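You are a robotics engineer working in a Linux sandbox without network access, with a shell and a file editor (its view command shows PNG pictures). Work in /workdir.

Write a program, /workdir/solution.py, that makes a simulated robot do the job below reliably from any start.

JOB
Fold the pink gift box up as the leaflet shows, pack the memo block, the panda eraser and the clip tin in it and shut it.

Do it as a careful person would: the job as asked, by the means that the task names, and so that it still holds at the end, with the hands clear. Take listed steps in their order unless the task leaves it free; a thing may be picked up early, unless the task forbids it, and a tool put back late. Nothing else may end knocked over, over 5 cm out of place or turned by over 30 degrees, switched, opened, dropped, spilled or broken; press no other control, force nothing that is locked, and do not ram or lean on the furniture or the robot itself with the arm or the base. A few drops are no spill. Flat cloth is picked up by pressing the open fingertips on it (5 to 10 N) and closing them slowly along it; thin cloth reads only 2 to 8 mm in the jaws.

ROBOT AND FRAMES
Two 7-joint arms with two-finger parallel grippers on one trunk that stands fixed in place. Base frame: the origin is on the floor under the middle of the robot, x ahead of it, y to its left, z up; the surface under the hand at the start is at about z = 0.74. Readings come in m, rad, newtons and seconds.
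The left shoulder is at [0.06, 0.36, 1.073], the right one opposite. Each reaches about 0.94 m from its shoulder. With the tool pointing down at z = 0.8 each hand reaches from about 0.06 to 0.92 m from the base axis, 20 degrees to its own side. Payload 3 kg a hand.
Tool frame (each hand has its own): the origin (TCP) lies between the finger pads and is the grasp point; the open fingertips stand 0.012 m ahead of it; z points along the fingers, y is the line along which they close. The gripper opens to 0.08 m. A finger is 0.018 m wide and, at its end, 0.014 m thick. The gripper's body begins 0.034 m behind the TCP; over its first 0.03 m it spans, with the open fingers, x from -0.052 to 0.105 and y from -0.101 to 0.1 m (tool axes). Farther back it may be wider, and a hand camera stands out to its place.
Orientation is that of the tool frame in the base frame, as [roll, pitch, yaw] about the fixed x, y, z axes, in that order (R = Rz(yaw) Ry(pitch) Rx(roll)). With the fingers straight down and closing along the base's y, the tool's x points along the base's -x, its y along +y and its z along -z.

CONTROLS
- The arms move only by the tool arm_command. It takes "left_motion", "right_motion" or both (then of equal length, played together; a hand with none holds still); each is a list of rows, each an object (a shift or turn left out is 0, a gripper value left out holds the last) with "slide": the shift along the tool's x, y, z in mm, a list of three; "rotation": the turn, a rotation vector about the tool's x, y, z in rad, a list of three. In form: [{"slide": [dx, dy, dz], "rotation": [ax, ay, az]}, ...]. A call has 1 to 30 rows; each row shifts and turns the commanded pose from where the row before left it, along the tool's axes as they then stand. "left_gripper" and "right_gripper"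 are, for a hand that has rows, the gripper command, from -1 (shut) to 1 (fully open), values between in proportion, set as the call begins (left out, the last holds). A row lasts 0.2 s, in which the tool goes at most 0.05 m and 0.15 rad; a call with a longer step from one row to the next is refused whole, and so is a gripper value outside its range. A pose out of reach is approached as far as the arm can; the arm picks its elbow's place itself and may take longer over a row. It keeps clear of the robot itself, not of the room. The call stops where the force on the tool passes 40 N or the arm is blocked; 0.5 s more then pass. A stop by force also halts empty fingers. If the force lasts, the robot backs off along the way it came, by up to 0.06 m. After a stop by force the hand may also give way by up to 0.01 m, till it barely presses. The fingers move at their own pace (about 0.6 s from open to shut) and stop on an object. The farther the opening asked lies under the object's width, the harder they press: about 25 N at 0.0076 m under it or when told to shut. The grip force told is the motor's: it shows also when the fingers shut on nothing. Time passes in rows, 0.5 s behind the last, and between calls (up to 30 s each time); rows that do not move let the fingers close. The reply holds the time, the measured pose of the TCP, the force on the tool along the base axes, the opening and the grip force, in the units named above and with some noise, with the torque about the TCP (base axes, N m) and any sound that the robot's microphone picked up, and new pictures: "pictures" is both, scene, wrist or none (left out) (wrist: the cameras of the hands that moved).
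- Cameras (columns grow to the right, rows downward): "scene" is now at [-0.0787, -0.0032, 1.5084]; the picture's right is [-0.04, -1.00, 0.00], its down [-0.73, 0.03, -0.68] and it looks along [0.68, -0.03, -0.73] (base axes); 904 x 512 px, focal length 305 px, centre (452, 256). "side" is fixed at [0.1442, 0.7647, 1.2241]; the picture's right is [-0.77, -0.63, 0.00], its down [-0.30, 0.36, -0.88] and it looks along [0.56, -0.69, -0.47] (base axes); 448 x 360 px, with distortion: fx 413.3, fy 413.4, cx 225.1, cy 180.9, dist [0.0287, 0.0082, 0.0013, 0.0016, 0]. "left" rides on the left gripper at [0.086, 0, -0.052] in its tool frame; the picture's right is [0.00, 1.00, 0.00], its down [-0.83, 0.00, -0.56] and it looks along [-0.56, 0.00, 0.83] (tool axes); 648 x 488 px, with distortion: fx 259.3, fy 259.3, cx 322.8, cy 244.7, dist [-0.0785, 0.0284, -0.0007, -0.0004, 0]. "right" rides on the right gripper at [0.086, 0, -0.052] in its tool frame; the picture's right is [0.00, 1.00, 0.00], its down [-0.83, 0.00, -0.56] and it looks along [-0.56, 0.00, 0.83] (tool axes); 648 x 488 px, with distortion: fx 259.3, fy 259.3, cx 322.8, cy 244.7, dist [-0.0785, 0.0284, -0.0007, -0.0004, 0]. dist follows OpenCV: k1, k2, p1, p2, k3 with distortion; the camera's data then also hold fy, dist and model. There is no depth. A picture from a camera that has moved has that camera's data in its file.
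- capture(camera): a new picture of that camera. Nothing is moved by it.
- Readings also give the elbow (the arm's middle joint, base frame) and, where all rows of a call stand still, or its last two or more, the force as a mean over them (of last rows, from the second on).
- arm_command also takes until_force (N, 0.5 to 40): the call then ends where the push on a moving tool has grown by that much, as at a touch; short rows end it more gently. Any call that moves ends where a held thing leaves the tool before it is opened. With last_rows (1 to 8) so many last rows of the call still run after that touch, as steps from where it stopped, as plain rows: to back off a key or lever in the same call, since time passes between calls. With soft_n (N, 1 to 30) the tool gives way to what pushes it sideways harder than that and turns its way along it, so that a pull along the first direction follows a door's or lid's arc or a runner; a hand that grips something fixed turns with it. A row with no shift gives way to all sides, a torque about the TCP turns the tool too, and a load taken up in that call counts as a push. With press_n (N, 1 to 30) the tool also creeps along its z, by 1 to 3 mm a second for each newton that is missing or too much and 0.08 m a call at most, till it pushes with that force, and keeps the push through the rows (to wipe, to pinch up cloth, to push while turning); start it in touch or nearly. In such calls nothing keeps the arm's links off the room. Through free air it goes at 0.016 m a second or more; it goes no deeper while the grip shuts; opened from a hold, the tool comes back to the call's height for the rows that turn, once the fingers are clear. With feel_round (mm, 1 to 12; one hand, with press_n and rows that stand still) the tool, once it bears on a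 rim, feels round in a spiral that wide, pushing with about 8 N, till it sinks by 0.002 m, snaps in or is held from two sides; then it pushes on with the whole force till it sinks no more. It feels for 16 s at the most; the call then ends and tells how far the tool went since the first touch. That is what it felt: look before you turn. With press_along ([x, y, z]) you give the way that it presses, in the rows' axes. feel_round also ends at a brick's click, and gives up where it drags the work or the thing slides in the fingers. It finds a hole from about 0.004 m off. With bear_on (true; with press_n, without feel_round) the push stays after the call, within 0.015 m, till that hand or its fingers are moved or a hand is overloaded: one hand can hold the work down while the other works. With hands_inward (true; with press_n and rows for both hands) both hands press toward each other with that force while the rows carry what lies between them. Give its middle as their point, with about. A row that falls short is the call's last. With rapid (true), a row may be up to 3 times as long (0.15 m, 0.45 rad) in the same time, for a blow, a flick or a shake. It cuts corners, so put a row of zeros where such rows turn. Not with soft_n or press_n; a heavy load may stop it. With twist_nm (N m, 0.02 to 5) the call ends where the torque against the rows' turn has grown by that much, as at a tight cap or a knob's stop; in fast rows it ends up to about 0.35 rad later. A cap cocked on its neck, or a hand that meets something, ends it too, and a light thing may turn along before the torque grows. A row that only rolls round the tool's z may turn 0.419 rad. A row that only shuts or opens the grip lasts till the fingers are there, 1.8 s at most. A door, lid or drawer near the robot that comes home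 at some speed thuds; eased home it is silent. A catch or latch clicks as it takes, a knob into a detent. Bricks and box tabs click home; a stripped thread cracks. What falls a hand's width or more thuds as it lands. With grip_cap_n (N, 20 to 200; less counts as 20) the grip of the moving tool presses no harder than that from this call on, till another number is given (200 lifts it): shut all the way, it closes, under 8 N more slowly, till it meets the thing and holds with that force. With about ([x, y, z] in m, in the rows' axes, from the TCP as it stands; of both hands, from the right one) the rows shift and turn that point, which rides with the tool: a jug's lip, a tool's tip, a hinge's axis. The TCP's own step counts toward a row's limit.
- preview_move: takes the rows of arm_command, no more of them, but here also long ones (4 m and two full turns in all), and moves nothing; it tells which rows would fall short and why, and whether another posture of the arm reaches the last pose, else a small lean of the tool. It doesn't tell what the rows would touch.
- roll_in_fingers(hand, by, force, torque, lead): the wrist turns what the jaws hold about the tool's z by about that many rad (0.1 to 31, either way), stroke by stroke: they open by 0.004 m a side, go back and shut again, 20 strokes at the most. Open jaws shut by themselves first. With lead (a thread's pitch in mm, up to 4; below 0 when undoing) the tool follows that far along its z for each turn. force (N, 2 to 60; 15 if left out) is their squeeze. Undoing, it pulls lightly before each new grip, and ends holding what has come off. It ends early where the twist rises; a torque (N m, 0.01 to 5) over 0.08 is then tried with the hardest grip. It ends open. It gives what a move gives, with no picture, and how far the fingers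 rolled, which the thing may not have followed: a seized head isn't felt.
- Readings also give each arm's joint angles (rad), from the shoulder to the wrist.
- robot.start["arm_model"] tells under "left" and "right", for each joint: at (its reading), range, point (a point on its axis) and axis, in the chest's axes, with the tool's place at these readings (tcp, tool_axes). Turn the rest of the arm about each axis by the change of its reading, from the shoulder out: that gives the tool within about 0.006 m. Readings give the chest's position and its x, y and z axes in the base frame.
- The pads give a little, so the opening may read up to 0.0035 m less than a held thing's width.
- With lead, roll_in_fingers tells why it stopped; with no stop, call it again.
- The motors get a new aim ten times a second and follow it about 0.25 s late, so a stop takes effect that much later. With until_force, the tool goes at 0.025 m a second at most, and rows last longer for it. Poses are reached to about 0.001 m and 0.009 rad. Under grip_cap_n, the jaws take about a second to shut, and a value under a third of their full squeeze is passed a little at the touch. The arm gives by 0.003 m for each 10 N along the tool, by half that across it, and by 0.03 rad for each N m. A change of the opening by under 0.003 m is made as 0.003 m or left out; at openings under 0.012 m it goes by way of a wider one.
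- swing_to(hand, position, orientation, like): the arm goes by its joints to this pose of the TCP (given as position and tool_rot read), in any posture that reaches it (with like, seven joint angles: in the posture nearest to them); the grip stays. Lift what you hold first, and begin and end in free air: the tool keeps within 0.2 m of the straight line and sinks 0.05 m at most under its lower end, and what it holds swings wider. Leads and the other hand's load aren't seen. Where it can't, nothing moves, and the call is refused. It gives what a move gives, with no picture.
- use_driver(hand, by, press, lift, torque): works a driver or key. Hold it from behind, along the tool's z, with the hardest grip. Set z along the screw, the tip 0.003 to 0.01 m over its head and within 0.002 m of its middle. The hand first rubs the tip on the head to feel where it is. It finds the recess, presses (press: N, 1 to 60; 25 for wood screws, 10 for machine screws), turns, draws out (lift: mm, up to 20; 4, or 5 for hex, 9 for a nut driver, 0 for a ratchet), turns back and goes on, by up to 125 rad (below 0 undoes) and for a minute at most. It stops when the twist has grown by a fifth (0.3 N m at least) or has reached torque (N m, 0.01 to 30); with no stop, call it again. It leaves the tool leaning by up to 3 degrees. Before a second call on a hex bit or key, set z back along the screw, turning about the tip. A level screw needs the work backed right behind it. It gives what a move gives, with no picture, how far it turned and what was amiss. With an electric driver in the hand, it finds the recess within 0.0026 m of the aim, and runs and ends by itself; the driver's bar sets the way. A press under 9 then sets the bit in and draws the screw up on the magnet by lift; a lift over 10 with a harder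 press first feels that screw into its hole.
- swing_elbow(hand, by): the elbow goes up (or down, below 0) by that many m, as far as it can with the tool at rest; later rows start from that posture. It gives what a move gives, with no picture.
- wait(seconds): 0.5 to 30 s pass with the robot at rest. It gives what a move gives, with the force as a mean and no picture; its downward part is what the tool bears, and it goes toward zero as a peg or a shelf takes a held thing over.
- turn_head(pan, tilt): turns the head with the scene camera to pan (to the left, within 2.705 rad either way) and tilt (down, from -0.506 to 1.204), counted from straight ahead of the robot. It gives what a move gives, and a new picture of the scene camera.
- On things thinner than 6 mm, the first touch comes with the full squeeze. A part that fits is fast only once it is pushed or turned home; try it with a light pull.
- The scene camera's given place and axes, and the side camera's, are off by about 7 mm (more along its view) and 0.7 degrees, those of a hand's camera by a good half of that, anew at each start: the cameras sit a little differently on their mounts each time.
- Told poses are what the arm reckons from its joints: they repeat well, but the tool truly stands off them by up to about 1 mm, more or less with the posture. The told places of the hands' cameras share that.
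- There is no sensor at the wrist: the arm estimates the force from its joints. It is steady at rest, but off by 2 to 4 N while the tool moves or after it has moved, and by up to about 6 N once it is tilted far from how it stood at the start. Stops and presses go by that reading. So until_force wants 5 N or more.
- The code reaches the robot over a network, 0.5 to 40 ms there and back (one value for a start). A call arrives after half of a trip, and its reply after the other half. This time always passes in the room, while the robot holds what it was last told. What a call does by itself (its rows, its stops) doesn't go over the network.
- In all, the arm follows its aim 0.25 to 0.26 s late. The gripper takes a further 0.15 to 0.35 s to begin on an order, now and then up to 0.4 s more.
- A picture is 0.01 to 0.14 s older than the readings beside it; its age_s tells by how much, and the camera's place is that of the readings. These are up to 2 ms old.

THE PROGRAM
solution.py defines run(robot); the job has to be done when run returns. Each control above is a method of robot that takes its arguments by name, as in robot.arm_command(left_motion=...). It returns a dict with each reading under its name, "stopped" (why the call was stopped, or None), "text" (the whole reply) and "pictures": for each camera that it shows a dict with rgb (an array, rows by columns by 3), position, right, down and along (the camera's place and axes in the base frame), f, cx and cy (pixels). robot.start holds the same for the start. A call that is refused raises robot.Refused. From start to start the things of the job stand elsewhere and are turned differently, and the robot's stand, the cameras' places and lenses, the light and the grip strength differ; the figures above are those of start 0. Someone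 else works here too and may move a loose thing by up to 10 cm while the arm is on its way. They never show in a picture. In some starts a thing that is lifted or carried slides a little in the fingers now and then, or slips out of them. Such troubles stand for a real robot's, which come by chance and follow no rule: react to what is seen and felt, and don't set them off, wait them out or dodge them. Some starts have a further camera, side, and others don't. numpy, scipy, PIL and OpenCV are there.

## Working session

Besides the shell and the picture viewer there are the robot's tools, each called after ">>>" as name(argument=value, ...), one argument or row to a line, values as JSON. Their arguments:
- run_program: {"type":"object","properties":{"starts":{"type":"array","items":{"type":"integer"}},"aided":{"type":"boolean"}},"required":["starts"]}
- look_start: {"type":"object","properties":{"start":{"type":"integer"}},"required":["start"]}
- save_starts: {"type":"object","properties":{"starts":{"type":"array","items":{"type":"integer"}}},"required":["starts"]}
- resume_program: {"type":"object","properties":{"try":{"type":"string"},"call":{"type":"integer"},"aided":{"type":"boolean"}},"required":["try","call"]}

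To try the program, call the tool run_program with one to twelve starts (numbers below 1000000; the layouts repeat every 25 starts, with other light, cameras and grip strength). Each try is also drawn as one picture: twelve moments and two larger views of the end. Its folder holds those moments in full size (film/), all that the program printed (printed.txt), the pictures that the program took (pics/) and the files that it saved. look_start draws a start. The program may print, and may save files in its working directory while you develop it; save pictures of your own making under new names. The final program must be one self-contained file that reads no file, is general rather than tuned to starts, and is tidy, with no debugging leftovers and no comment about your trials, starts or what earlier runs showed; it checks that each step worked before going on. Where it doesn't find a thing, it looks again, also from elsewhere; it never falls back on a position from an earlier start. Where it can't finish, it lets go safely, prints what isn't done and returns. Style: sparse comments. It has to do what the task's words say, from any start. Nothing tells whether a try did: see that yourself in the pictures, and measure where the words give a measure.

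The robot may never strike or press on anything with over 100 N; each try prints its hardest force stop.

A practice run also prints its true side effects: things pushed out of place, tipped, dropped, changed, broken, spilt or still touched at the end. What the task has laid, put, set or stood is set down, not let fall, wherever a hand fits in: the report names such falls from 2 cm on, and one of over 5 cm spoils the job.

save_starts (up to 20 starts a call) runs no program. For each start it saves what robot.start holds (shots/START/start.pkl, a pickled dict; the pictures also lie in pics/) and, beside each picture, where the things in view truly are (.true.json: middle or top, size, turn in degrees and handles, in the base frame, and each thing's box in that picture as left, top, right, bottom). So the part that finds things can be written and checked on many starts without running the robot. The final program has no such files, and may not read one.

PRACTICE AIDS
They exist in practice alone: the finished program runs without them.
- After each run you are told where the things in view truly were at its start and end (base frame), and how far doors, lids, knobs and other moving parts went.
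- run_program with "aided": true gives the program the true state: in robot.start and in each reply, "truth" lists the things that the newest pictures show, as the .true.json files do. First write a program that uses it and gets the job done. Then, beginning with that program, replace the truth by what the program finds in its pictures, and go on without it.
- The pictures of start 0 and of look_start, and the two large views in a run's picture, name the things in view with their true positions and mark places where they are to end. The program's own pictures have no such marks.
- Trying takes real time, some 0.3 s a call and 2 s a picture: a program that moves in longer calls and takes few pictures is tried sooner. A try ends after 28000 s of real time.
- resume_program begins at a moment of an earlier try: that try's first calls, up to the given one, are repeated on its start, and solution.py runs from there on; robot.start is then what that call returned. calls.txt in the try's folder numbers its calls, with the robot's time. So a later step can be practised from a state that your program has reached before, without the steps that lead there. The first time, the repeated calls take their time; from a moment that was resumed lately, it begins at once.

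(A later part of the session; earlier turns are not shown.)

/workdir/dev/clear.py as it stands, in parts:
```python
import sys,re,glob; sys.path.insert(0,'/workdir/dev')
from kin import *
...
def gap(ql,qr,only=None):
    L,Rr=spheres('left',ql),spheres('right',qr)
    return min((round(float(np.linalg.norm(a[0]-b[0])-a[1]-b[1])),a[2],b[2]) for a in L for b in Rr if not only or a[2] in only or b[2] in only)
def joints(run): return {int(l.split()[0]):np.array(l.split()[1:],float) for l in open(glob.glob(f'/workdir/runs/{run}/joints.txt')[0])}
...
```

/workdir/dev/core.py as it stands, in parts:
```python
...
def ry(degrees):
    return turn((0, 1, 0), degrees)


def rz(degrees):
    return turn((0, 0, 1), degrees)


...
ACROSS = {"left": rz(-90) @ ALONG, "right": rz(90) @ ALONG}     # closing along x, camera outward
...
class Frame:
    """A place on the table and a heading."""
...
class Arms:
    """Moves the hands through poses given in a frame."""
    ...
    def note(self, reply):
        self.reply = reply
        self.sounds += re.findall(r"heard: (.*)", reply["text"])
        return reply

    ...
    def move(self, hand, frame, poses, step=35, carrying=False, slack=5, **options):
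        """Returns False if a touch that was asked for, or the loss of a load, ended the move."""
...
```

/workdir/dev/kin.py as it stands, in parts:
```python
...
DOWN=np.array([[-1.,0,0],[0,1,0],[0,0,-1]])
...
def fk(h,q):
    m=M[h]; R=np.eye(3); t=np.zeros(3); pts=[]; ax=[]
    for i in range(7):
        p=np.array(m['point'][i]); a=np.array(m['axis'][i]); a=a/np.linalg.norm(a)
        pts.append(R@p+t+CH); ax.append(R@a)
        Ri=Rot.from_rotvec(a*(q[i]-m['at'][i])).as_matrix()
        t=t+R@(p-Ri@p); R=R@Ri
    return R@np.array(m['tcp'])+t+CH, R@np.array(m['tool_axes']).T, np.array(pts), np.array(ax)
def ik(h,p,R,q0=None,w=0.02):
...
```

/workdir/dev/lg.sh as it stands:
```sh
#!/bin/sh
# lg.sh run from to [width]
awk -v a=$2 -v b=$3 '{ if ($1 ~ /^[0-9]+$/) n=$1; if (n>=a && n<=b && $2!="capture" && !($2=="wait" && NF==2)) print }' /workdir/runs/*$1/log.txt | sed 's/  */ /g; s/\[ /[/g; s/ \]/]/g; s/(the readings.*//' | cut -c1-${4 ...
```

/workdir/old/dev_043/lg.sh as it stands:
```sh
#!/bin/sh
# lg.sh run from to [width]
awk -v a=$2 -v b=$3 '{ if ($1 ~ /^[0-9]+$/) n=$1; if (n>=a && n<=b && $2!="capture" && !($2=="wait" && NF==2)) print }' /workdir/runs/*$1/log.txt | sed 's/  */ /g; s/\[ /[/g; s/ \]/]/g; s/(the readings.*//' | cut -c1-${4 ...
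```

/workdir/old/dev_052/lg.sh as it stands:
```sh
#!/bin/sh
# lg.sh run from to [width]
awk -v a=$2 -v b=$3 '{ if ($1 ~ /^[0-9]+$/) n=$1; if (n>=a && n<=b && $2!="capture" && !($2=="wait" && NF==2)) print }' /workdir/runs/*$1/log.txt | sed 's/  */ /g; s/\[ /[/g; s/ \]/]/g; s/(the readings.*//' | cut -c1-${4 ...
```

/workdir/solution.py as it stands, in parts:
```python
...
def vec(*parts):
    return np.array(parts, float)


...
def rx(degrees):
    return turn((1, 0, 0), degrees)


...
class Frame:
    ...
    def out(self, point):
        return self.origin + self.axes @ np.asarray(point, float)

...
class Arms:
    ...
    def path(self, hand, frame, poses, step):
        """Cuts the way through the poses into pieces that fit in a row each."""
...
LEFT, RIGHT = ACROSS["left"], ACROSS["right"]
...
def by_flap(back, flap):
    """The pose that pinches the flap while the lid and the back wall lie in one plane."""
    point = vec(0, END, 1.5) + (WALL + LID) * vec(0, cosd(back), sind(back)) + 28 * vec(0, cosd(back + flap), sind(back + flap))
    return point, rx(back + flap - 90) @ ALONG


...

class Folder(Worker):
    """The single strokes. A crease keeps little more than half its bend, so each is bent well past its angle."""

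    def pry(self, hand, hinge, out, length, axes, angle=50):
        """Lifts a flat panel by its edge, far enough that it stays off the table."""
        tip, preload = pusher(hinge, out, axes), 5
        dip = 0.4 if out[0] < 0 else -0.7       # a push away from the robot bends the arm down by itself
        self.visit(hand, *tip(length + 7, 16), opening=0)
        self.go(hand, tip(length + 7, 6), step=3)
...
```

```bash
cd /workdir; for s in 2 3 7 12 21 23 20; do n=$(grep "STAGE roll_front" runs/053_start$s/log.txt | awk '{print $5}'); echo "== $s"; dev/lg.sh 053_start$s $((n+3)) $((n+13)) 130 | grep -v wait; done | cut -c1-120
```

```text
== 2
195 r [-0.7 -79.1 69.3] e[-0.7 -1.4 2.7] F [-3 -5 4] w44 |o21 [1 0 1] -0 wt=42 iw=13 fw=91 rfe=93 bw=-0 
196 r [-0.8 -73.5 48.9] e[-0.8 0.4 4.2] F [-2 -1 5] w46 |o21 [1 0 1] -0 wt=79 fw=90 lfe=93 ls=88 
197 r [-0.8 -71.1 46.3] e[-0.8 0.6 3.5] F [-1 -1 5] w40 |o21 [1 0 1] -0 wt=95 iw=11 ls=90 
198 r [-0.3 -68.1 44.4] e[-0.3 0.5 4.8] F [0 -1 5] w36 |o21 [1 0 1] -0 wt=98 iw=22 fw=90 lfe=92 rs=90 
199 r [0. -67.7 33.3] e[0. -0.9 3.6] F [0 -4 3] w30/5N |o23 [2 0 1] -0 iw=47 wt=97 rfe=92 stopped in row 5 (right hand):
200 r [-0.2 -66.7 30.7] F [0 -2 5] w32/3N |o23 [2 0 1] -0 lfe=90 rfe=90 
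201 r [0.2 -66.8 26.7] e[0.2 -0. 3.] F [-1 -4 7] w32/4N |o23 [2 0 1] -0 iw=49 
202 r [0.7 -66.7 20.3] e[0.7 0.1 2.6] F [1 -3 6] w33/4N |o23 [2 0 1] -0 iw=52 
203 r [0.5 -71.4 19.4] e[0.5 1.6 1.7] F [-1 -2 4] w23/22N |o22 [2 0 1] -0 iw=74 fw=89 wt=88 ls=89 rs=89 
204 r [0.5 -71.6 19.3] e[0.5 1.4 1.6] F [-1 -3 4] w22/21N |o22 [2 0 1] -0 iw=77 wt=86 
205 r [0.3 -76. 20.2] F [1 -6 2] w14/24N |o23 [2 0 2] -0 iw=99 wt=73 lfe=90 
== 3
199 r [0.9 -78.7 69.4] e[0.9 -1.1 3.] F [1 -2 4] w44 |o24 [1 0 1] -0 wt=45 iw=13 fw=91 bw=-0 
200 r [1.3 -73.5 48.7] e[1.3 0.5 4.] F [1 2 6] w46 |o24 [1 0 1] -0 wt=81 iw=12 lfe=94 ls=88 
201 r [1.2 -71.6 46.3] e[1.2 0.2 3.5] F [1 0 6] w38 |o24 [1 0 1] -0 wt=97 iw=11 ls=90 
202 r [0.7 -67.9 44.5] e[0.7 0.7 4.9] F [-2 -1 4] w36/2N |o23 [2 0 1] -0 iw=24 lfe=92 rs=90 stopped in row 3 (right hand
203 r [0.8 -68.2 41.7] e[0.8 0.4 2.1] F [0 1 6] w35 |o24 [2 0 1] -0 wt=98 iw=27 
204 r [1.3 -67.3 32.1] e[1.3 -0.5 2.4] F [1 -1 7] w32/3N |o23 [2 1 1] -0 iw=46 lfe=91 
205 r [1.2 -67.5 26.6] e[1.2 -0.7 2.9] F [1 -3 8] w32/3N |o23 [2 1 1] -0 iw=50 
206 r [1.5 -67.2 19.4] e[1.5 -0.4 1.7] F [1 0 5] w32/4N |o24 [2 1 1] -0 iw=53 
207 r [1.2 -72.9 18.5] F [4 3 4] w22/22N |o24 [2 1 2] -0 iw=80 fw=89 wt=85 lfe=90 rfe=90 ls=89 
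208 r [1.2 -73. 18.6] F [4 3 4] w22/22N |o24 [2 1 2] -0 
209 r [0.7 -75. 19.4] F [3 3 2] w18/19N |o23 [2 0 2] -0 iw=89 wt=79 bw=-1 
== 7
216 r [1.8 -79.3 68.5] e[1.8 -1.6 1.9] F [-1 -6 6] w44 |o22 [1 0 1] 0 wt=44 iw=13 fw=91 bw=-0 
217 r [2.2 -74.4 47.5] e[2.2 -0.5 2.8] F [-1 1 6] w45 |o23 [1 0 1] 0 wt=82 iw=12 fw=90 rfe=93 lfe=94 rs=88 
218 r [1.7 -72.9 45.6] e[1.7 -1.1 2.8] F [1 -2 6] w40 |o22 [1 0 1] 0 wt=97 rfe=92 lfe=92 rs=90 
219 r [2.1 -69.1 43.8] e[2.1 -0.6 4.2] F [-2 0 6] w36 |o22 [1 0 1] 0 wt=98 iw=25 ls=90 
220 r [2.4 -69. 37.1] e[2.4 -2.2 7.4] ea2 F [1 -1 2] w30/4N |o22 [1 0 2] 0 iw=43 rfe=92 stopped in row 4 (right hand): t
221 r [2. -68.5 34.] e[2. -1.7 4.3] F [0 -7 10] w30/5N |o22 [1 0 1] 0 iw=46 
222 r [1.6 -68.1 27.2] e[1.6 -1.3 3.5] F [-3 -7 9] w31/5N |o24 [1 0 1] 0 iw=51 fw=90 lfe=91 
223 r [1.7 -68.2 20.7] e[1.7 -1.4 3.] F [2 -4 6] w30/5N |o22 [1 0 1] 0 iw=55 
224 r [1.8 -76.9 21.3] e[1.8 -3.9 3.6] F [-3 -6 2] w10/16N |o17 [1 1 1] 0 iw=109 wt=69 rfe=91 lfe=91 rs=88 
225 r [2. -77.2 21.2] e[2. -4.2 3.5] F [-1 -9 10] w9/40N |o23 [1 2 1] 0 wt=70 
226 r [1.9 -77.5 21.3] e[1.9 -2.4 0.9] F [4 -5 4] w9/40N |o24 [1 2 4] 0 2 iw=111 l=6 wt=69 rfe=90 lfe=90 bw=-7 
== 12
198 r [0.2 -79.2 68.7] e[0.2 -1.6 2.2] F [-2 -4 5] w44 |o23 [0 1 1] -0 wt=44 iw=13 fw=91 lfe=93 bw=-0 
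199 r [0.3 -73.1 48.8] e[0.3 0.8 4.1] F [-2 1 6] w45 |o22 [0 1 1] -0 wt=80 lfe=94 rfe=93 ls=88 
200 r [0.1 -71.3 46.3] e[0.1 0.4 3.5] F [1 1 4] w40 |o23 [0 1 2] -0 wt=96 iw=11 ls=90 
201 r [0.2 -68.3 44.5] e[0.2 0.3 4.9] F [0 -3 6] w34/3N |o23 [0 1 1] -0 wt=98 iw=25 lfe=93 rfe=93 rs=90 
202 r [1. -67. 35.3] e[1. -0.2 5.6] F [1 -4 7] w32/4N |o23 [0 1 1] -0 iw=42 
203 r [1. -66.9 28.5] e[1. -0.1 4.8] F [-1 -4 8] w32/3N |o23 [0 1 1] -0 iw=49 lfe=92 
204 r [1. -67. 22.1] e[1. -0.2 4.4] F [0 -2 8] w32/3N |o23 [0 1 1] -0 iw=53 rfe=92 
205 r [0.8 -72.9 22.] e[0.8 0.1 4.3] F [-5 -2 8] w19/26N |o22 [0 1 1] -0 iw=90 wt=77 rfe=90 lfe=90 rs=89 
206 r [0.8 -73.2 22.] e[0.8 -0.2 4.3] F [-4 -2 8] w18/24N |o22 [0 1 1] -0 iw=92 wt=75 
207 r [0.7 -77.5 22.3] e[0.7 -2.5 1.9] F [1 -3 3] w11/31N |o22 [0 1 2] -0 1 fw=90 iw=107 l=2 wt=70 bw=-2 
== 21
195 r [0.7 -78.3 69.3] e[0.7 -0.6 2.8] F [-3 -1 10] w45 |o21 [1 1 1] 0 wt=42 iw=13 fw=91 bw=-0 
196 r [0.5 -74. 47.3] e[0.5 -0. 2.6] F [-2 1 9] w46 |o22 [1 1 1] 0 wt=82 fw=89 iw=12 rfe=94 lfe=95 rs=88 
197 r [0.6 -71.9 45.5] e[0.6 -0.1 2.7] F [-2 -1 6] w41 |o22 [1 1 1] 0 wt=97 rfe=93 lfe=93 rs=90 ls=90 
198 r [1.2 -68.3 43.8] e[1.2 0.3 4.2] F [0 0 7] w35 |o21 [1 1 1] 0 wt=98 iw=26 
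199 r [1.6 -66.9 32.6] e[1.6 -0.1 2.9] F [-1 0 6] w31 |o21 [1 1 1] 0 iw=46 rfe=92 lfe=92 
200 r [1.6 -66.8 26.4] e[1.6 0. 2.7] F [0 1 6] w31 |o22 [1 1 1] 0 iw=51 
201 r [1. -66.8 18.6] F [-1 3 4] w31 |o20 [1 1 2] 0 iw=55 stopped in row 3 (right hand): the held thing left the tool; t
202 r [0.2 -67. 18.1] F [2 3 3] w32/3N |o22 [1 1 2] 0 lfe=91 rfe=91 
203 r [0.2 -70.9 18.1] e[0.2 2.1 0.4] F [1 4 1] w23/34N |o23 [1 1 2] 0 iw=75 fw=89 wt=88 lfe=90 rfe=90 ls=89 rs=90 
204 r [0.2 -71. 18.] e[0.2 2. 0.3] F [1 4 1] w23/34N |o23 [1 1 2] 0 iw=75 
205 r [-1.2 -73.5 19.6] e[-1.2 1.6 -0.8] F [1 5 -2] w20/34N |o23 [1 0 4] -1 1 iw=81 l=4 wt=84 bw=-5 
== 23
197 r [0.9 -79.4 67.3] e[0.9 -1.8 0.9] F [2 -3 6] w45 |o22 [1 -1 1] -0 wt=45 iw=13 fw=91 lfe=94 rfe=94 bw=-0 
198 r [1. -73.9 46.8] e[1. 0. 2.1] F [3 2 6] w46 |o22 [1 -1 1] -0 wt=83 fw=90 lfe=95 ls=88 
199 r [1.4 -71.4 45.] e[1.4 0.4 2.2] F [3 0 5] w40 |o22 [1 -1 1] -0 wt=96 iw=12 lfe=93 rfe=93 ls=90 rs=90 
200 r [1.2 -68.8 43.3] e[1.2 -0.2 3.7] F [2 -2 8] w34 |o22 [1 -1 1] -0 wt=98 iw=25 
201 r [1.9 -68.8 40.9] e[1.9 -2. 11.2] ea2 F [2 3 3] w32/2N |o22 [1 0 1] -0 wt=97 iw=38 fw=90 rfe=92 lfe=92 stopped in r
202 r [0.2 -67.6 30.1] F [1 0 7] w31 |o22 [1 0 1] -0 iw=49 wt=98 lfe=92 rfe=92 
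203 r [0.4 -67.7 25.1] F [1 -2 8] w31/3N |o21 [1 0 1] -0 iw=52 
204 r [-0.2 -67.7 18.2] F [2 -1 5] w31/3N |o22 [1 0 1] -0 iw=55 
205 r [-0.4 -71.6 17.8] F [1 5 3] w24/19N |o22 [1 0 1] -0 iw=70 fw=89 wt=91 lfe=90 rfe=90 
206 r [-0.4 -71.6 17.8] F [1 5 3] w24/19N |o21 [1 0 1] -0 
207 r [-0.7 -74.2 18.6] e[-0.7 0.8 -1.8] F [3 7 1] w21/18N |o22 [1 -1 3] -0 1 iw=79 l=3 wt=86 bw=-3 
== 20
208 r [-1.1 -79. 68.4] e[-1.1 -1.3 1.9] F [-3 -1 3] w45 |o23 [0 0 1] 0 wt=43 iw=13 fw=91 rfe=93 bw=-0 
209 r [-1. -73.3 47.9] e[-1. 0.7 3.2] F [0 1 4] w45 |o23 [0 0 1] 0 wt=80 lfe=94 rfe=94 ls=88 
210 r [-1.6 -71.4 45.2] e[-1.6 0.4 2.4] F [-2 1 4] w41 |o22 [0 0 1] 0 wt=96 iw=11 fw=90 lfe=93 rfe=93 ls=90 
211 r [-1. -68.4 44.2] e[-1. 0.2 4.6] F [-3 1 6] w35 |o22 [0 0 1] 0 wt=98 iw=23 rs=90 
212 r [-0.2 -67.7 33.7] e[-0.2 -0.9 4.] F [0 -3 7] w31/4N |o21 [0 0 1] 0 iw=45 fw=90 lfe=92 rfe=92 
213 r [-0.6 -68. 27.1] e[-0.6 -1.2 3.4] F [1 -2 6] w31/4N |o22 [0 0 1] 0 iw=51 
214 r [-0.5 -67.6 22.1] e[-0.5 -0.8 4.4] F [-1 -2 7] w31/3N |o22 [0 0 1] 0 iw=54 
HARD at call 215
215 r [0.6 -77.4 22.] e[0.6 -4.4 4.3] F [-1 -1 0] w9/37N |o5 [1 1 2] 0 iw=110 wt=70 lfe=90 rfe=90 ls=88 stopped in row 4
216 r [0.8 -77.2 22.] F [-1 0 0] w34 |o5 [1 1 2] 0 fw=90 iw=108 
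RETREAT Stuck('stopped in row 4 (left hand): the force on the tool passed its limit at 40 N (the r call 216
217 l [11.1 190.5 39.4] e[1.6 2.6 24.5] F [1 1 0] w80 |o2 [1 1 2] 0 rs=88 
218 l [11.1 190.8 149.5] F [1 2 -1] w80 |o2 [1 1 2] 0 
```

```bash
cd /workdir; cat > dev/t13.py <<'E'
import sys; sys.path.insert(0,'/workdir/dev')
from clear import *
exec(open('/workdir/solution.py').read().split('class Folder')[0].replace('def rx','def rx_').replace('def ry','def ry_').replace('def rz','def rz_'))
for run,n,box in (('23',320,(658,112)),('7',388,(560,76)),('12',354,(610,156)),('20',432,(562,136))):
  J=joints('053_start'+run)[n]; P=lambda p:(np.array([box[0],box[1],740])+p)/1000; out=[]
  for tilt in (35,42):
    qr=ik('right',P(vec(0,-86,65)),rx(tilt)@RIGHT,J[7:])[0]
    for st in ((94,30),(94,22),(94,15),(88,25)):
        p,R=by_flap(*st); ql,e,a,_=ik('left',P(p),R,J[:7]); g=gap(ql,qr); out.append('%d%s%s(%.0f)'%(g[0],g[1][0],g[2][0],e))
  print(run,gap(J[:7],J[7:]),*out)
E
python dev/t13.py; for s in 2 7 12 20 21 23; do grep -A14 "STAGE fold_back" runs/053_start$s/log.txt >/dev/null; awk '/STAGE fold_back/,/DONE fold_back/' runs/053_start$s/log.txt | grep FIT | tail -1 | cut -c1-200; done
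```

```text
23 (13, 'fore', 'fore') 19ff(0) 39hf(0) 44hf(0) 57hf(0) 37ff(0) 39hf(0) 46hf(0) 60hf(0)
7 (17, 'hand', 'fore') 18hf(0) 17hf(0) 22hf(0) 35hf(0) 16hf(0) 17hf(0) 22hf(0) 39hf(0)
12 (28, 'fore', 'fore') 31ff(0) 47hf(0) 53hf(0) 65hf(0) 42hf(0) 45hf(0) 52hf(0) 66hf(0)
20 (24, 'hand', 'fore') 44ff(0) 50hf(0) 56hf(0) 68hf(0) 68hf(0) 73hf(0) 81hf(0) 94hf(0)
FIT v30 left good 203 0.78 at [556.7  83.9] -4.6 doubt [0.5 0.8 0.1] err [-1.3  0.4] -0.5 back=37(36.8) lid=-0(None) flap=54(54.9)
FIT v34 left good 197 0.76 at [559.9  82.8] -0.1 doubt [0.4 0.7 0.1] err [-0.3  1. ] -0.1 back=36(35.9) lid=2(None) flap=54(54.7)
FIT v32 left good 201 0.77 at [610.6 135.2] 0.4 doubt [0.4 0.7 0.1] err [ 1.  -0.2] 0.1 back=38(36.4) lid=0(None) flap=55(55.3)
FIT v34 left good 198 0.78 at [567.3 122.8] -0.3 doubt [0.5 0.9 0.1] err [-0.4  0.7] -0.3 back=36(None) lid=5(None) flap=53(54.0)
FIT v31 left good 195 0.76 at [610.2 123.3] -0.0 doubt [0.4 0.7 0.1] err [-1.  -0.3] -0.2 back=36(None) lid=2(None) flap=53(54.1)
FIT v29 left good 197 0.78 at [655.4  92.8] 0.2 doubt [0.5 0.8 0.1] err [-1.   0.2] -0.1 back=37(35.8) lid=2(None) flap=54(54.6)
```

```bash
cd /workdir; cat > dev/t14.py <<'E'
import sys,itertools; sys.path.insert(0,'/workdir/dev')
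from clear import *
LEFT,RIGHT=rz(-90)@DOWN,rz(90)@DOWN
def ik2(h,p,R,q):
    q=q.copy(); p0,R0,_,_=fk(h,q); rv=Rot.from_matrix(R@R0.T).as_rotvec()
    for s in (.25,.5,.75,1,1):
        x,Q,P,A=fk(h,q); Jm=np.vstack([np.cross(A,x-P).T,A.T*.3]); e=np.r_[p0+(p-p0)*s-x,Rot.from_matrix(Rot.from_rotvec(rv*s).as_matrix()@R0@Q.T).as_rotvec()*.3]
        q+=Jm.T@np.linalg.solve(Jm@Jm.T+1e-4*np.eye(6),e)
    return q
cases=[('3',274,(556,84)),('2',270,(555,100)),('20',357,(562,135)),('7',291,(558,84)),('12',272,(600,140)),('21',270,(600,126)),('23',272,(640,100))]
JJ={c[0]:joints('053_start'+c[0])[c[1]] for c in cases}
for name,rR,du,tilt,lean in [('now',rx(18),0,-10,0),('',rx(18),0,-17,0),('',rx(18),0,-17,-8),('',rx(18),0,-10,-8),('',rx(18),0,-10,-14),('',rx(18),0,-4,-10),('r22',rx(22),0,-17,0),('r22',rx(22),0,-20,0),('r22',rx(22),0,-17,-8),('r18 du15',rx(18),15,-17,0),('rback6',ry(-6)@rx(18),0,-17,0),('rfwd5',ry(5)@rx(18),0,-17,0)]:
    out=[]
    for r,n,box in cases:
        J=JJ[r]; x,R,_,_=fk('right',J[7:]); o=x-np.array([0,.165,.017]); P=lambda u,v,z:o+np.array([u,v,z])/1000
        qr=ik2('right',P(du,165,17),rR@RIGHT,J[7:]); ql=J[:7]; g=[]
        for u,z in ((-148,12),(-128,42),(-105,43),(-72,28)):
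            ql=ik2('left',P(u,254,z),ry(lean)@rx(tilt)@LEFT,ql); g.append(gap(ql,qr)[0])
        out.append(g)
    print(name,tilt,lean,'min',np.min(out,0),'mean',np.mean(out,0))
E
python dev/t14.py
```

```text
now -10 0 min [ -5  -2  -9 -21] mean [21. 18.  9. -4.]
 -17 0 min [ 4 11 10  4] mean [25. 28. 24. 15.]
 -17 -8 min [12 15  9 -2] mean [36. 36. 26. 11.]
 -10 -8 min [  5   2 -10 -28] mean [35. 28. 14. -7.]
 -10 -14 min [ 17  11  -5 -30] mean [46. 40. 22. -5.]
 -4 -10 min [ 13  -2 -19 -47] mean [ 42.  30.  11. -17.]
r22 -17 0 min [ 9 17 15  9] mean [31. 34. 30. 22.]
r22 -20 0 min [18 26 25 21] mean [37. 42. 39. 32.]
r22 -17 -8 min [17 21 14  3] mean [42. 42. 33. 18.]
r18 du15 -17 0 min [12 18 14  4] mean [33. 35. 29. 17.]
rback6 -17 0 min [ 2 17 18 16] mean [22. 32. 31. 26.]
rfwd5 -17 0 min [12 14  9  0] mean [33. 32. 25. 14.]
```

```bash
cd /workdir; cat > dev/t15.py <<'E'
exec(open('/workdir/dev/t14.py').read().split('for name,rR')[0])
def swivel(h,q,amount):
    q=q.copy(); x0,R0,_,_=fk(h,q); last=None
    for i in range(int(abs(amount)/0.05)):
        x,Q,P,A=fk(h,q); Jm=np.vstack([np.cross(A,x-P).T,A.T*.3]); n=np.linalg.svd(Jm)[2][-1]
        if last is None:
            d=fk(h,q+1e-3*n)[2][3]-P[3]; n*=np.sign(d[1])*np.sign(amount)
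        else: n*=np.sign(n@last)
        last=n; q=ik2(h,x0,R0,q+0.05*n)
    return q
for r,n,box in cases[:5]:
    J=JJ[r]; x,R,_,_=fk('right',J[7:]); o=x-np.array([0,.165,.017]); P=lambda u,v,z:o+np.array([u,v,z])/1000
    for sl,sr in ((0,0),(0.5,0),(1,0),(-.5,0),(0,.5),(0,-.5),(0,-1)):
        qr=swivel('right',J[7:],sr); ql=swivel('left',ik2('left',P(-148,254,12),rx(-15)@LEFT,J[:7]),sl); g=[]; el=fk('left',ql)[2][3]*1000
        for u,z in ((-148,12),(-128,42),(-105,43),(-72,28),(72,28),(148,12)):
            ql=ik2('left',P(u,254,z),rx(-15)@LEFT,ql); g.append(gap(ql,qr)[0])
        print(r,sl,sr,g,el,fk('right',qr)[2][3]*1000)
E
python dev/t15.py
```

```text
3 0 0 [23, 22, 16, 4, 28, 47] [ 238.  447. 1332.] [ 274. -124. 1143.]
3 0.5 0 [56, 50, 39, 24, 41, 51] [ 234.  466. 1328.] [ 274. -124. 1143.]
3 1 0 [68, 72, 66, 50, 59, 56] [ 231.  487. 1321.] [ 274. -124. 1143.]
3 -0.5 0 [-3, 6, 4, -3, 22, 47] [ 242.  423. 1337.] [ 274. -124. 1143.]
3 0 0.5 [13, 10, 1, -13, 28, 47] [ 238.  447. 1332.] [ 246. -100. 1139.]
3 0 -0.5 [39, 41, 36, 26, 28, 47] [ 238.  447. 1332.] [ 301. -149. 1137.]
3 0 -1 [59, 62, 57, 48, 28, 47] [ 238.  447. 1332.] [ 324. -175. 1122.]
2 0 0 [20, 22, 18, 9, 26, 48] [ 240.  442. 1332.] [ 283. -130. 1137.]
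2 0.5 0 [51, 47, 38, 24, 38, 50] [ 236.  463. 1328.] [ 283. -130. 1137.]
2 1 0 [67, 70, 64, 49, 54, 55] [ 233.  483. 1321.] [ 283. -130. 1137.]
2 -0.5 0 [-2, 10, 9, 4, 21, 49] [ 244.  415. 1337.] [ 283. -130. 1137.]
2 0 0.5 [7, 7, 1, -11, 26, 48] [ 240.  442. 1332.] [ 255. -106. 1135.]
2 0 -0.5 [38, 42, 39, 31, 26, 48] [ 240.  442. 1332.] [ 308. -155. 1128.]
2 0 -1 [58, 62, 59, 51, 26, 48] [ 240.  442. 1332.] [ 330. -180. 1110.]
20 0 0 [0, 6, 4, -4, 21, 46] [ 234.  444. 1336.] [ 259. -102. 1095.]
20 0.5 0 [27, 25, 17, 6, 28, 46] [ 227.  469. 1331.] [ 259. -102. 1095.]
20 1 0 [60, 52, 41, 26, 42, 50] [ 221.  493. 1324.] [ 259. -102. 1095.]
20 -0.5 0 [-13, 0, 0, -3, 18, 49] [ 240.  412. 1340.] [ 259. -102. 1095.]
20 0 0.5 [-10, -4, -8, -17, 21, 46] [ 234.  444. 1336.] [ 238.  -87. 1086.]
20 0 -0.5 [14, 22, 20, 13, 21, 46] [ 234.  444. 1336.] [ 281. -121. 1095.]
20 0 -1 [31, 39, 37, 31, 21, 46] [ 234.  444. 1336.] [ 301. -140. 1086.]
7 0 0 [24, 25, 20, 10, 28, 48] [ 241.  443. 1332.] [ 285. -132. 1137.]
7 0.5 0 [57, 51, 41, 27, 40, 51] [ 238.  463. 1327.] [ 285. -132. 1137.]
7 1 0 [67, 71, 68, 52, 57, 56] [ 234.  485. 1320.] [ 285. -132. 1137.]
7 -0.5 0 [1, 11, 10, 4, 22, 48] [ 245.  417. 1336.] [ 285. -132. 1137.]
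7 0 0.5 [12, 11, 3, -10, 28, 48] [ 241.  443. 1332.] [ 257. -108. 1136.]
7 0 -0.5 [42, 45, 41, 32, 28, 48] [ 241.  443. 1332.] [ 310. -157. 1129.]
7 0 -1 [62, 65, 61, 52, 28, 48] [ 241.  443. 1332.] [ 331. -183. 1111.]
12 0 0 [22, 27, 24, 17, 23, 48] [ 230.  459. 1333.] [ 272. -113. 1049.]
12 0.5 0 [50, 47, 40, 29, 33, 48] [ 222.  486. 1327.] [ 272. -113. 1049.]
12 1 0 [67, 71, 64, 50, 47, 52] [ 212.  514. 1317.] [ 272. -113. 1049.]
12 -0.5 0 [6, 18, 18, 15, 19, 50] [ 238.  428. 1338.] [ 272. -113. 1049.]
12 0 0.5 [12, 16, 13, 5, 23, 48] [ 230.  459. 1333.] [ 260. -103. 1046.]
12 0 -0.5 [34, 40, 37, 30, 23, 48] [ 230.  459. 1333.] [ 283. -124. 1044.]
12 0 -1 [45, 51, 48, 41, 23, 48] [ 230.  459. 1333.] [ 290. -132. 1033.]
```

```bash
cd /workdir; cat dev/core.py > solution.py; cat >> solution.py <<'E'

np.set_printoptions(precision=2,suppress=True,linewidth=200)
LEFT, RIGHT = ACROSS["left"], ACROSS["right"]
def run(robot):
    a=Arms(robot); F=Frame(560,110,800,0); f=open('joints.txt','w'); n=[0]
    def show(t):
        r=a.reply; n[0]+=1; print(n[0],t,vec(*r['left_elbow'])*1000,vec(*r['right_elbow'])*1000); print(n[0],*r['left_joint angles'],*r['right_joint angles'],file=f,flush=True)
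    a.move('left',F,[(vec(0,280,200),LEFT)]); a.move('right',F,[(vec(0,165,80),rx(18)@RIGHT),(vec(0,165,17),rx(18)@RIGHT)]); show('start')
    ax=rx(-16)@LEFT
    for by in (0,-0.015,-0.04):
        a.move('left',F,[(vec(148,254,110),ax),(vec(148,254,12),ax)],step=8); show('far')
        a.move('left',F,[(vec(148,254,110),ax),(vec(-148,290,110),ax)]); show('over')
        if by: r=a.note(robot.swing_elbow(hand='left',by=by)); print(r['text'][:200]); show('swung %s'%by)
        a.move('left',F,[(vec(-148,254,12),ax)],step=8); show('down')
        for k in range(2):
            a.move('left',F,[(vec(-135,254,12),ax),(vec(-148,254,12),ax)],step=1); show('fiddle')
        a.move('left',F,[(vec(-105,254,43),ax)],step=3); show('mid')
        if by: a.move('left',F,[(vec(-72,254,28),ax)],step=3); show('end')
        a.move('left',F,[(vec(-105,254,110),ax)],step=30)
E
```

```text
(no output)
```

>>> run_program(
  starts=[3],
  aided=true,
)

```text
start 3: the program ran to its end; ended at 113 s after 30 calls; force stops 0; side effects: none; picture: runs/054_start3/film.png
truly, at the start (base frame, m): pink gift box middle [0.645, 0.308, 0.741], turned 28.0 degrees; memo block middle [0.727, -0.122, 0.753], turned 79.0 degrees; pink gift box inside top [0.644, 0.309, 0.743], turned 28.0 degrees; panda eraser middle [0.649, -0.103, 0.752], turned 70.0 degrees; clip tin middle [0.813, -0.142, 0.753], turned 76.0 degrees; pink gift box left side middle [0.543, 0.252, 0.741], turned to 0.0 degrees (shut 90.0, open 0.0); pink gift box left back ear middle [0.493, 0.345, 0.741], turned to 0.0 degrees (shut 90.0, open 0.0); pink gift box left front ear middle [0.594, 0.158, 0.741], turned to -0.0 degrees (shut 90.0, open 0.0); pink gift box left lid wing middle [0.452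, 0.442, 0.741], turned to 0.0 degrees (shut 90.0, open 0.0); blue present tray middle [0.735, -0.124, 0.746], turned -14.0 degrees; pink gift box back wall middle [0.594, 0.401, 0.741], turned to -0.0 degrees (shut 90.0, open 0.0); pink gift box lid middle [0.546, 0.49, 0.741], turned to -0.0 degrees (shut 90.0, open 0.0); pink gift box front wall middle [0.696, 0.214, 0.741], turned to -0.0 degrees (shut 90.0, open 0.0); pink gift box wall top middle [0.709, 0.19, 0.741], turned to -0.0 degrees (shut 90.0, open 0.0); pink gift box inner wall middle [0.722, 0.166, 0.741], turned to -0.0 degrees (shut 90.0, open 0.0); pink gift box right back ear middle [0.697, 0.456, 0.741], turned to 0.0 degrees (shut 90.0, open 0.0)
truly, at the end (base frame, m): pink gift box middle [0.645, 0.308, 0.741], turned 28.0 degrees; memo block middle [0.727, -0.122, 0.753], turned 79.0 degrees; pink gift box inside top [0.644, 0.309, 0.743], turned 28.0 degrees; panda eraser middle [0.649, -0.103, 0.752], turned 70.0 degrees; clip tin middle [0.813, -0.142, 0.753], turned 76.0 degrees; pink gift box left side middle [0.543, 0.252, 0.741], turned to 0.0 degrees (shut 90.0, open 0.0); pink gift box left back ear middle [0.493, 0.345, 0.741], turned to 0.0 degrees (shut 90.0, open 0.0); pink gift box left front ear middle [0.594, 0.158, 0.741], turned to -0.0 degrees (shut 90.0, open 0.0); pink gift box back wall middle [0.594, 0.401, 0.741], turned to -0.0 degrees (shut 90.0, open 0.0); pink gift box front wall middle [0.696, 0.214, 0.741], turned to -0.0 degrees (shut 90.0, open 0.0); pink gift box wall top middle [0.709, 0.19, 0.741], turned to -0.0 degrees (shut 90.0, open 0.0); pink gift box left lid wing middle [0.452, 0.442, 0.741], turned to 0.0 degrees (shut 90.0, open 0.0); pink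 gift box inner wall middle [0.722, 0.166, 0.741], turned to -0.0 degrees (shut 90.0, open 0.0); pink gift box right side middle [0.747, 0.363, 0.741], turned to 0.0 degrees (shut 90.0, open 0.0); pink gift box lid middle [0.546, 0.49, 0.741], turned to -0.0 degrees (shut 90.0, open 0.0); pink gift box right back ear middle [0.697, 0.456, 0.741], turned to 0.0 degrees (shut 90.0, open 0.0)
truly, parts that move: pink gift box left side turns from 90 (shut) to 0 (open) degrees: 0 at the start, 0 to 0 on the way, 0 at the end; pink gift box left back ear turns from 90 (shut) to 0 (open) degrees: 0 at the start, 0 to 0 on the way, 0 at the end; pink gift box left front ear turns from 90 (shut) to 0 (open) degrees: -0 at the start, -0 to -0 on the way, -0 at the end; pink gift box left lid wing turns from 90 (shut) to 0 (open) degrees: 0 at the start, 0 to 0 on the way, 0 at the end; pink gift box back wall turns from 90 (shut) to 0 (open) degrees: -0 at the start, -0 to -0 on the way, -0 at the end; pink gift box lid turns from 90 (shut) to 0 (open) degrees: -0 at the start, -0 to -0 on the way, -0 at the end; pink gift box front wall turns from 90 (shut) to 0 (open) degrees: -0 at the start, -0 to -0 on the way, -0 at the end; pink gift box wall top turns from 90 (shut) to 0 (open) degrees: -0 at the start, -0 to -0 on the way, -0 at the end
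1 start [ 127.  367. 1393.] [ 300.2 -151.9 1147.9]
2 far [ 321.9  362.  1268. ] [ 300.1 -152.  1147.1]
3 over [  59.9  372.  1399. ] [ 300.1 -152.  1147.1]
4 down [ 173.   358.  1380.1] [ 300.1 -152.  1147.1]
5 fiddle [ 172.9  357.9 1379. ] [ 300.1 -152.  1147.1]
6 fiddle [ 172.9  358.  1380.1] [ 300.1 -152.  1147.1]
7 mid [ 163.   361.1 1382.9] [ 300.1 -152.  1147.1]
8 far [ 322.1  356.  1267.9] [ 300.1 -152.  1147.1]
9 over [  57.  376. 1399.] [ 300.1 -152.  1147.1]
time: 52.5
left_position: [0.4111, 0.4007, 0.9121]
left_tool_rot: [-3.142, 0.281, 1.569]
left_force: [-0.2, 0.3, -0.4]
left_wrist_torque: [-0.04, 0.05, -0.15]
left_gripper_width: 0.0799
left_gripper_f
10 swung -0.015 [  42.   440.9 1389. ] [ 300.1 -152.  1147.1]
11 down [ 172.   312.  1376.2] [ 300.1 -152.  1147.1]
12 fiddle [ 172.   312.  1376.2] [ 300.1 -152.  1147.1]
13 fiddle [ 171.9  313.  1376.1] [ 300.1 -152.  1147.1]
14 mid [ 163.9  327.9 1380.8] [ 300.1 -152.  1147.1]
15 end [ 199.1  284.8 1359. ] [ 300.1 -152.  1147.1]
16 far [ 322.9  261.1 1239. ] [ 300.  -151.9 1147. ]
17 over [  31.8  467.1 1380. ] [ 300.9 -151.9 1147. ]
time: 89.8
left_position: [0.4111, 0.4013, 0.9146]
left_tool_rot: [3.141, 0.281, 1.574]
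left_force: [0.0, 0.9, -1.2]
left_wrist_torque: [-0.17, -0.08, -0.02]
left_gripper_width: 0.0799
left_gripper_fo
18 swung -0.04 [  15.   537.1 1344.1] [ 300.  -152.1 1147. ]
19 down [ 138.   514.  1350.1] [ 300.  -152.1 1147. ]
20 fiddle [ 139.1  513.9 1349.9] [ 300.  -152.1 1147. ]
21 fiddle [ 137.9  514.1 1349.9] [ 300.  -152.1 1147. ]
22 mid [ 133.   518.  1349.1] [ 300.  -152.1 1147. ]
23 end [ 168.1  524.9 1333. ] [ 300.  -152.1 1147. ]
```

```bash
cd /workdir; python - <<'E'
import sys; sys.path.insert(0,'/workdir/dev')
from clear import *
J=joints('054_start3'); print([(n,gap(q[:7],q[7:])[0]) for n,q in J.items()])
E
```

```text
[(1, 111), (2, 52), (3, 118), (4, 27), (5, 27), (6, 26), (7, 38), (8, 53), (9, 121), (10, 124), (11, 27), (12, 26), (13, 26), (14, 39), (15, 34), (16, 41), (17, 125), (18, 125), (19, 70), (20, 70), (21, 70), (22, 73), (23, 70)]
```

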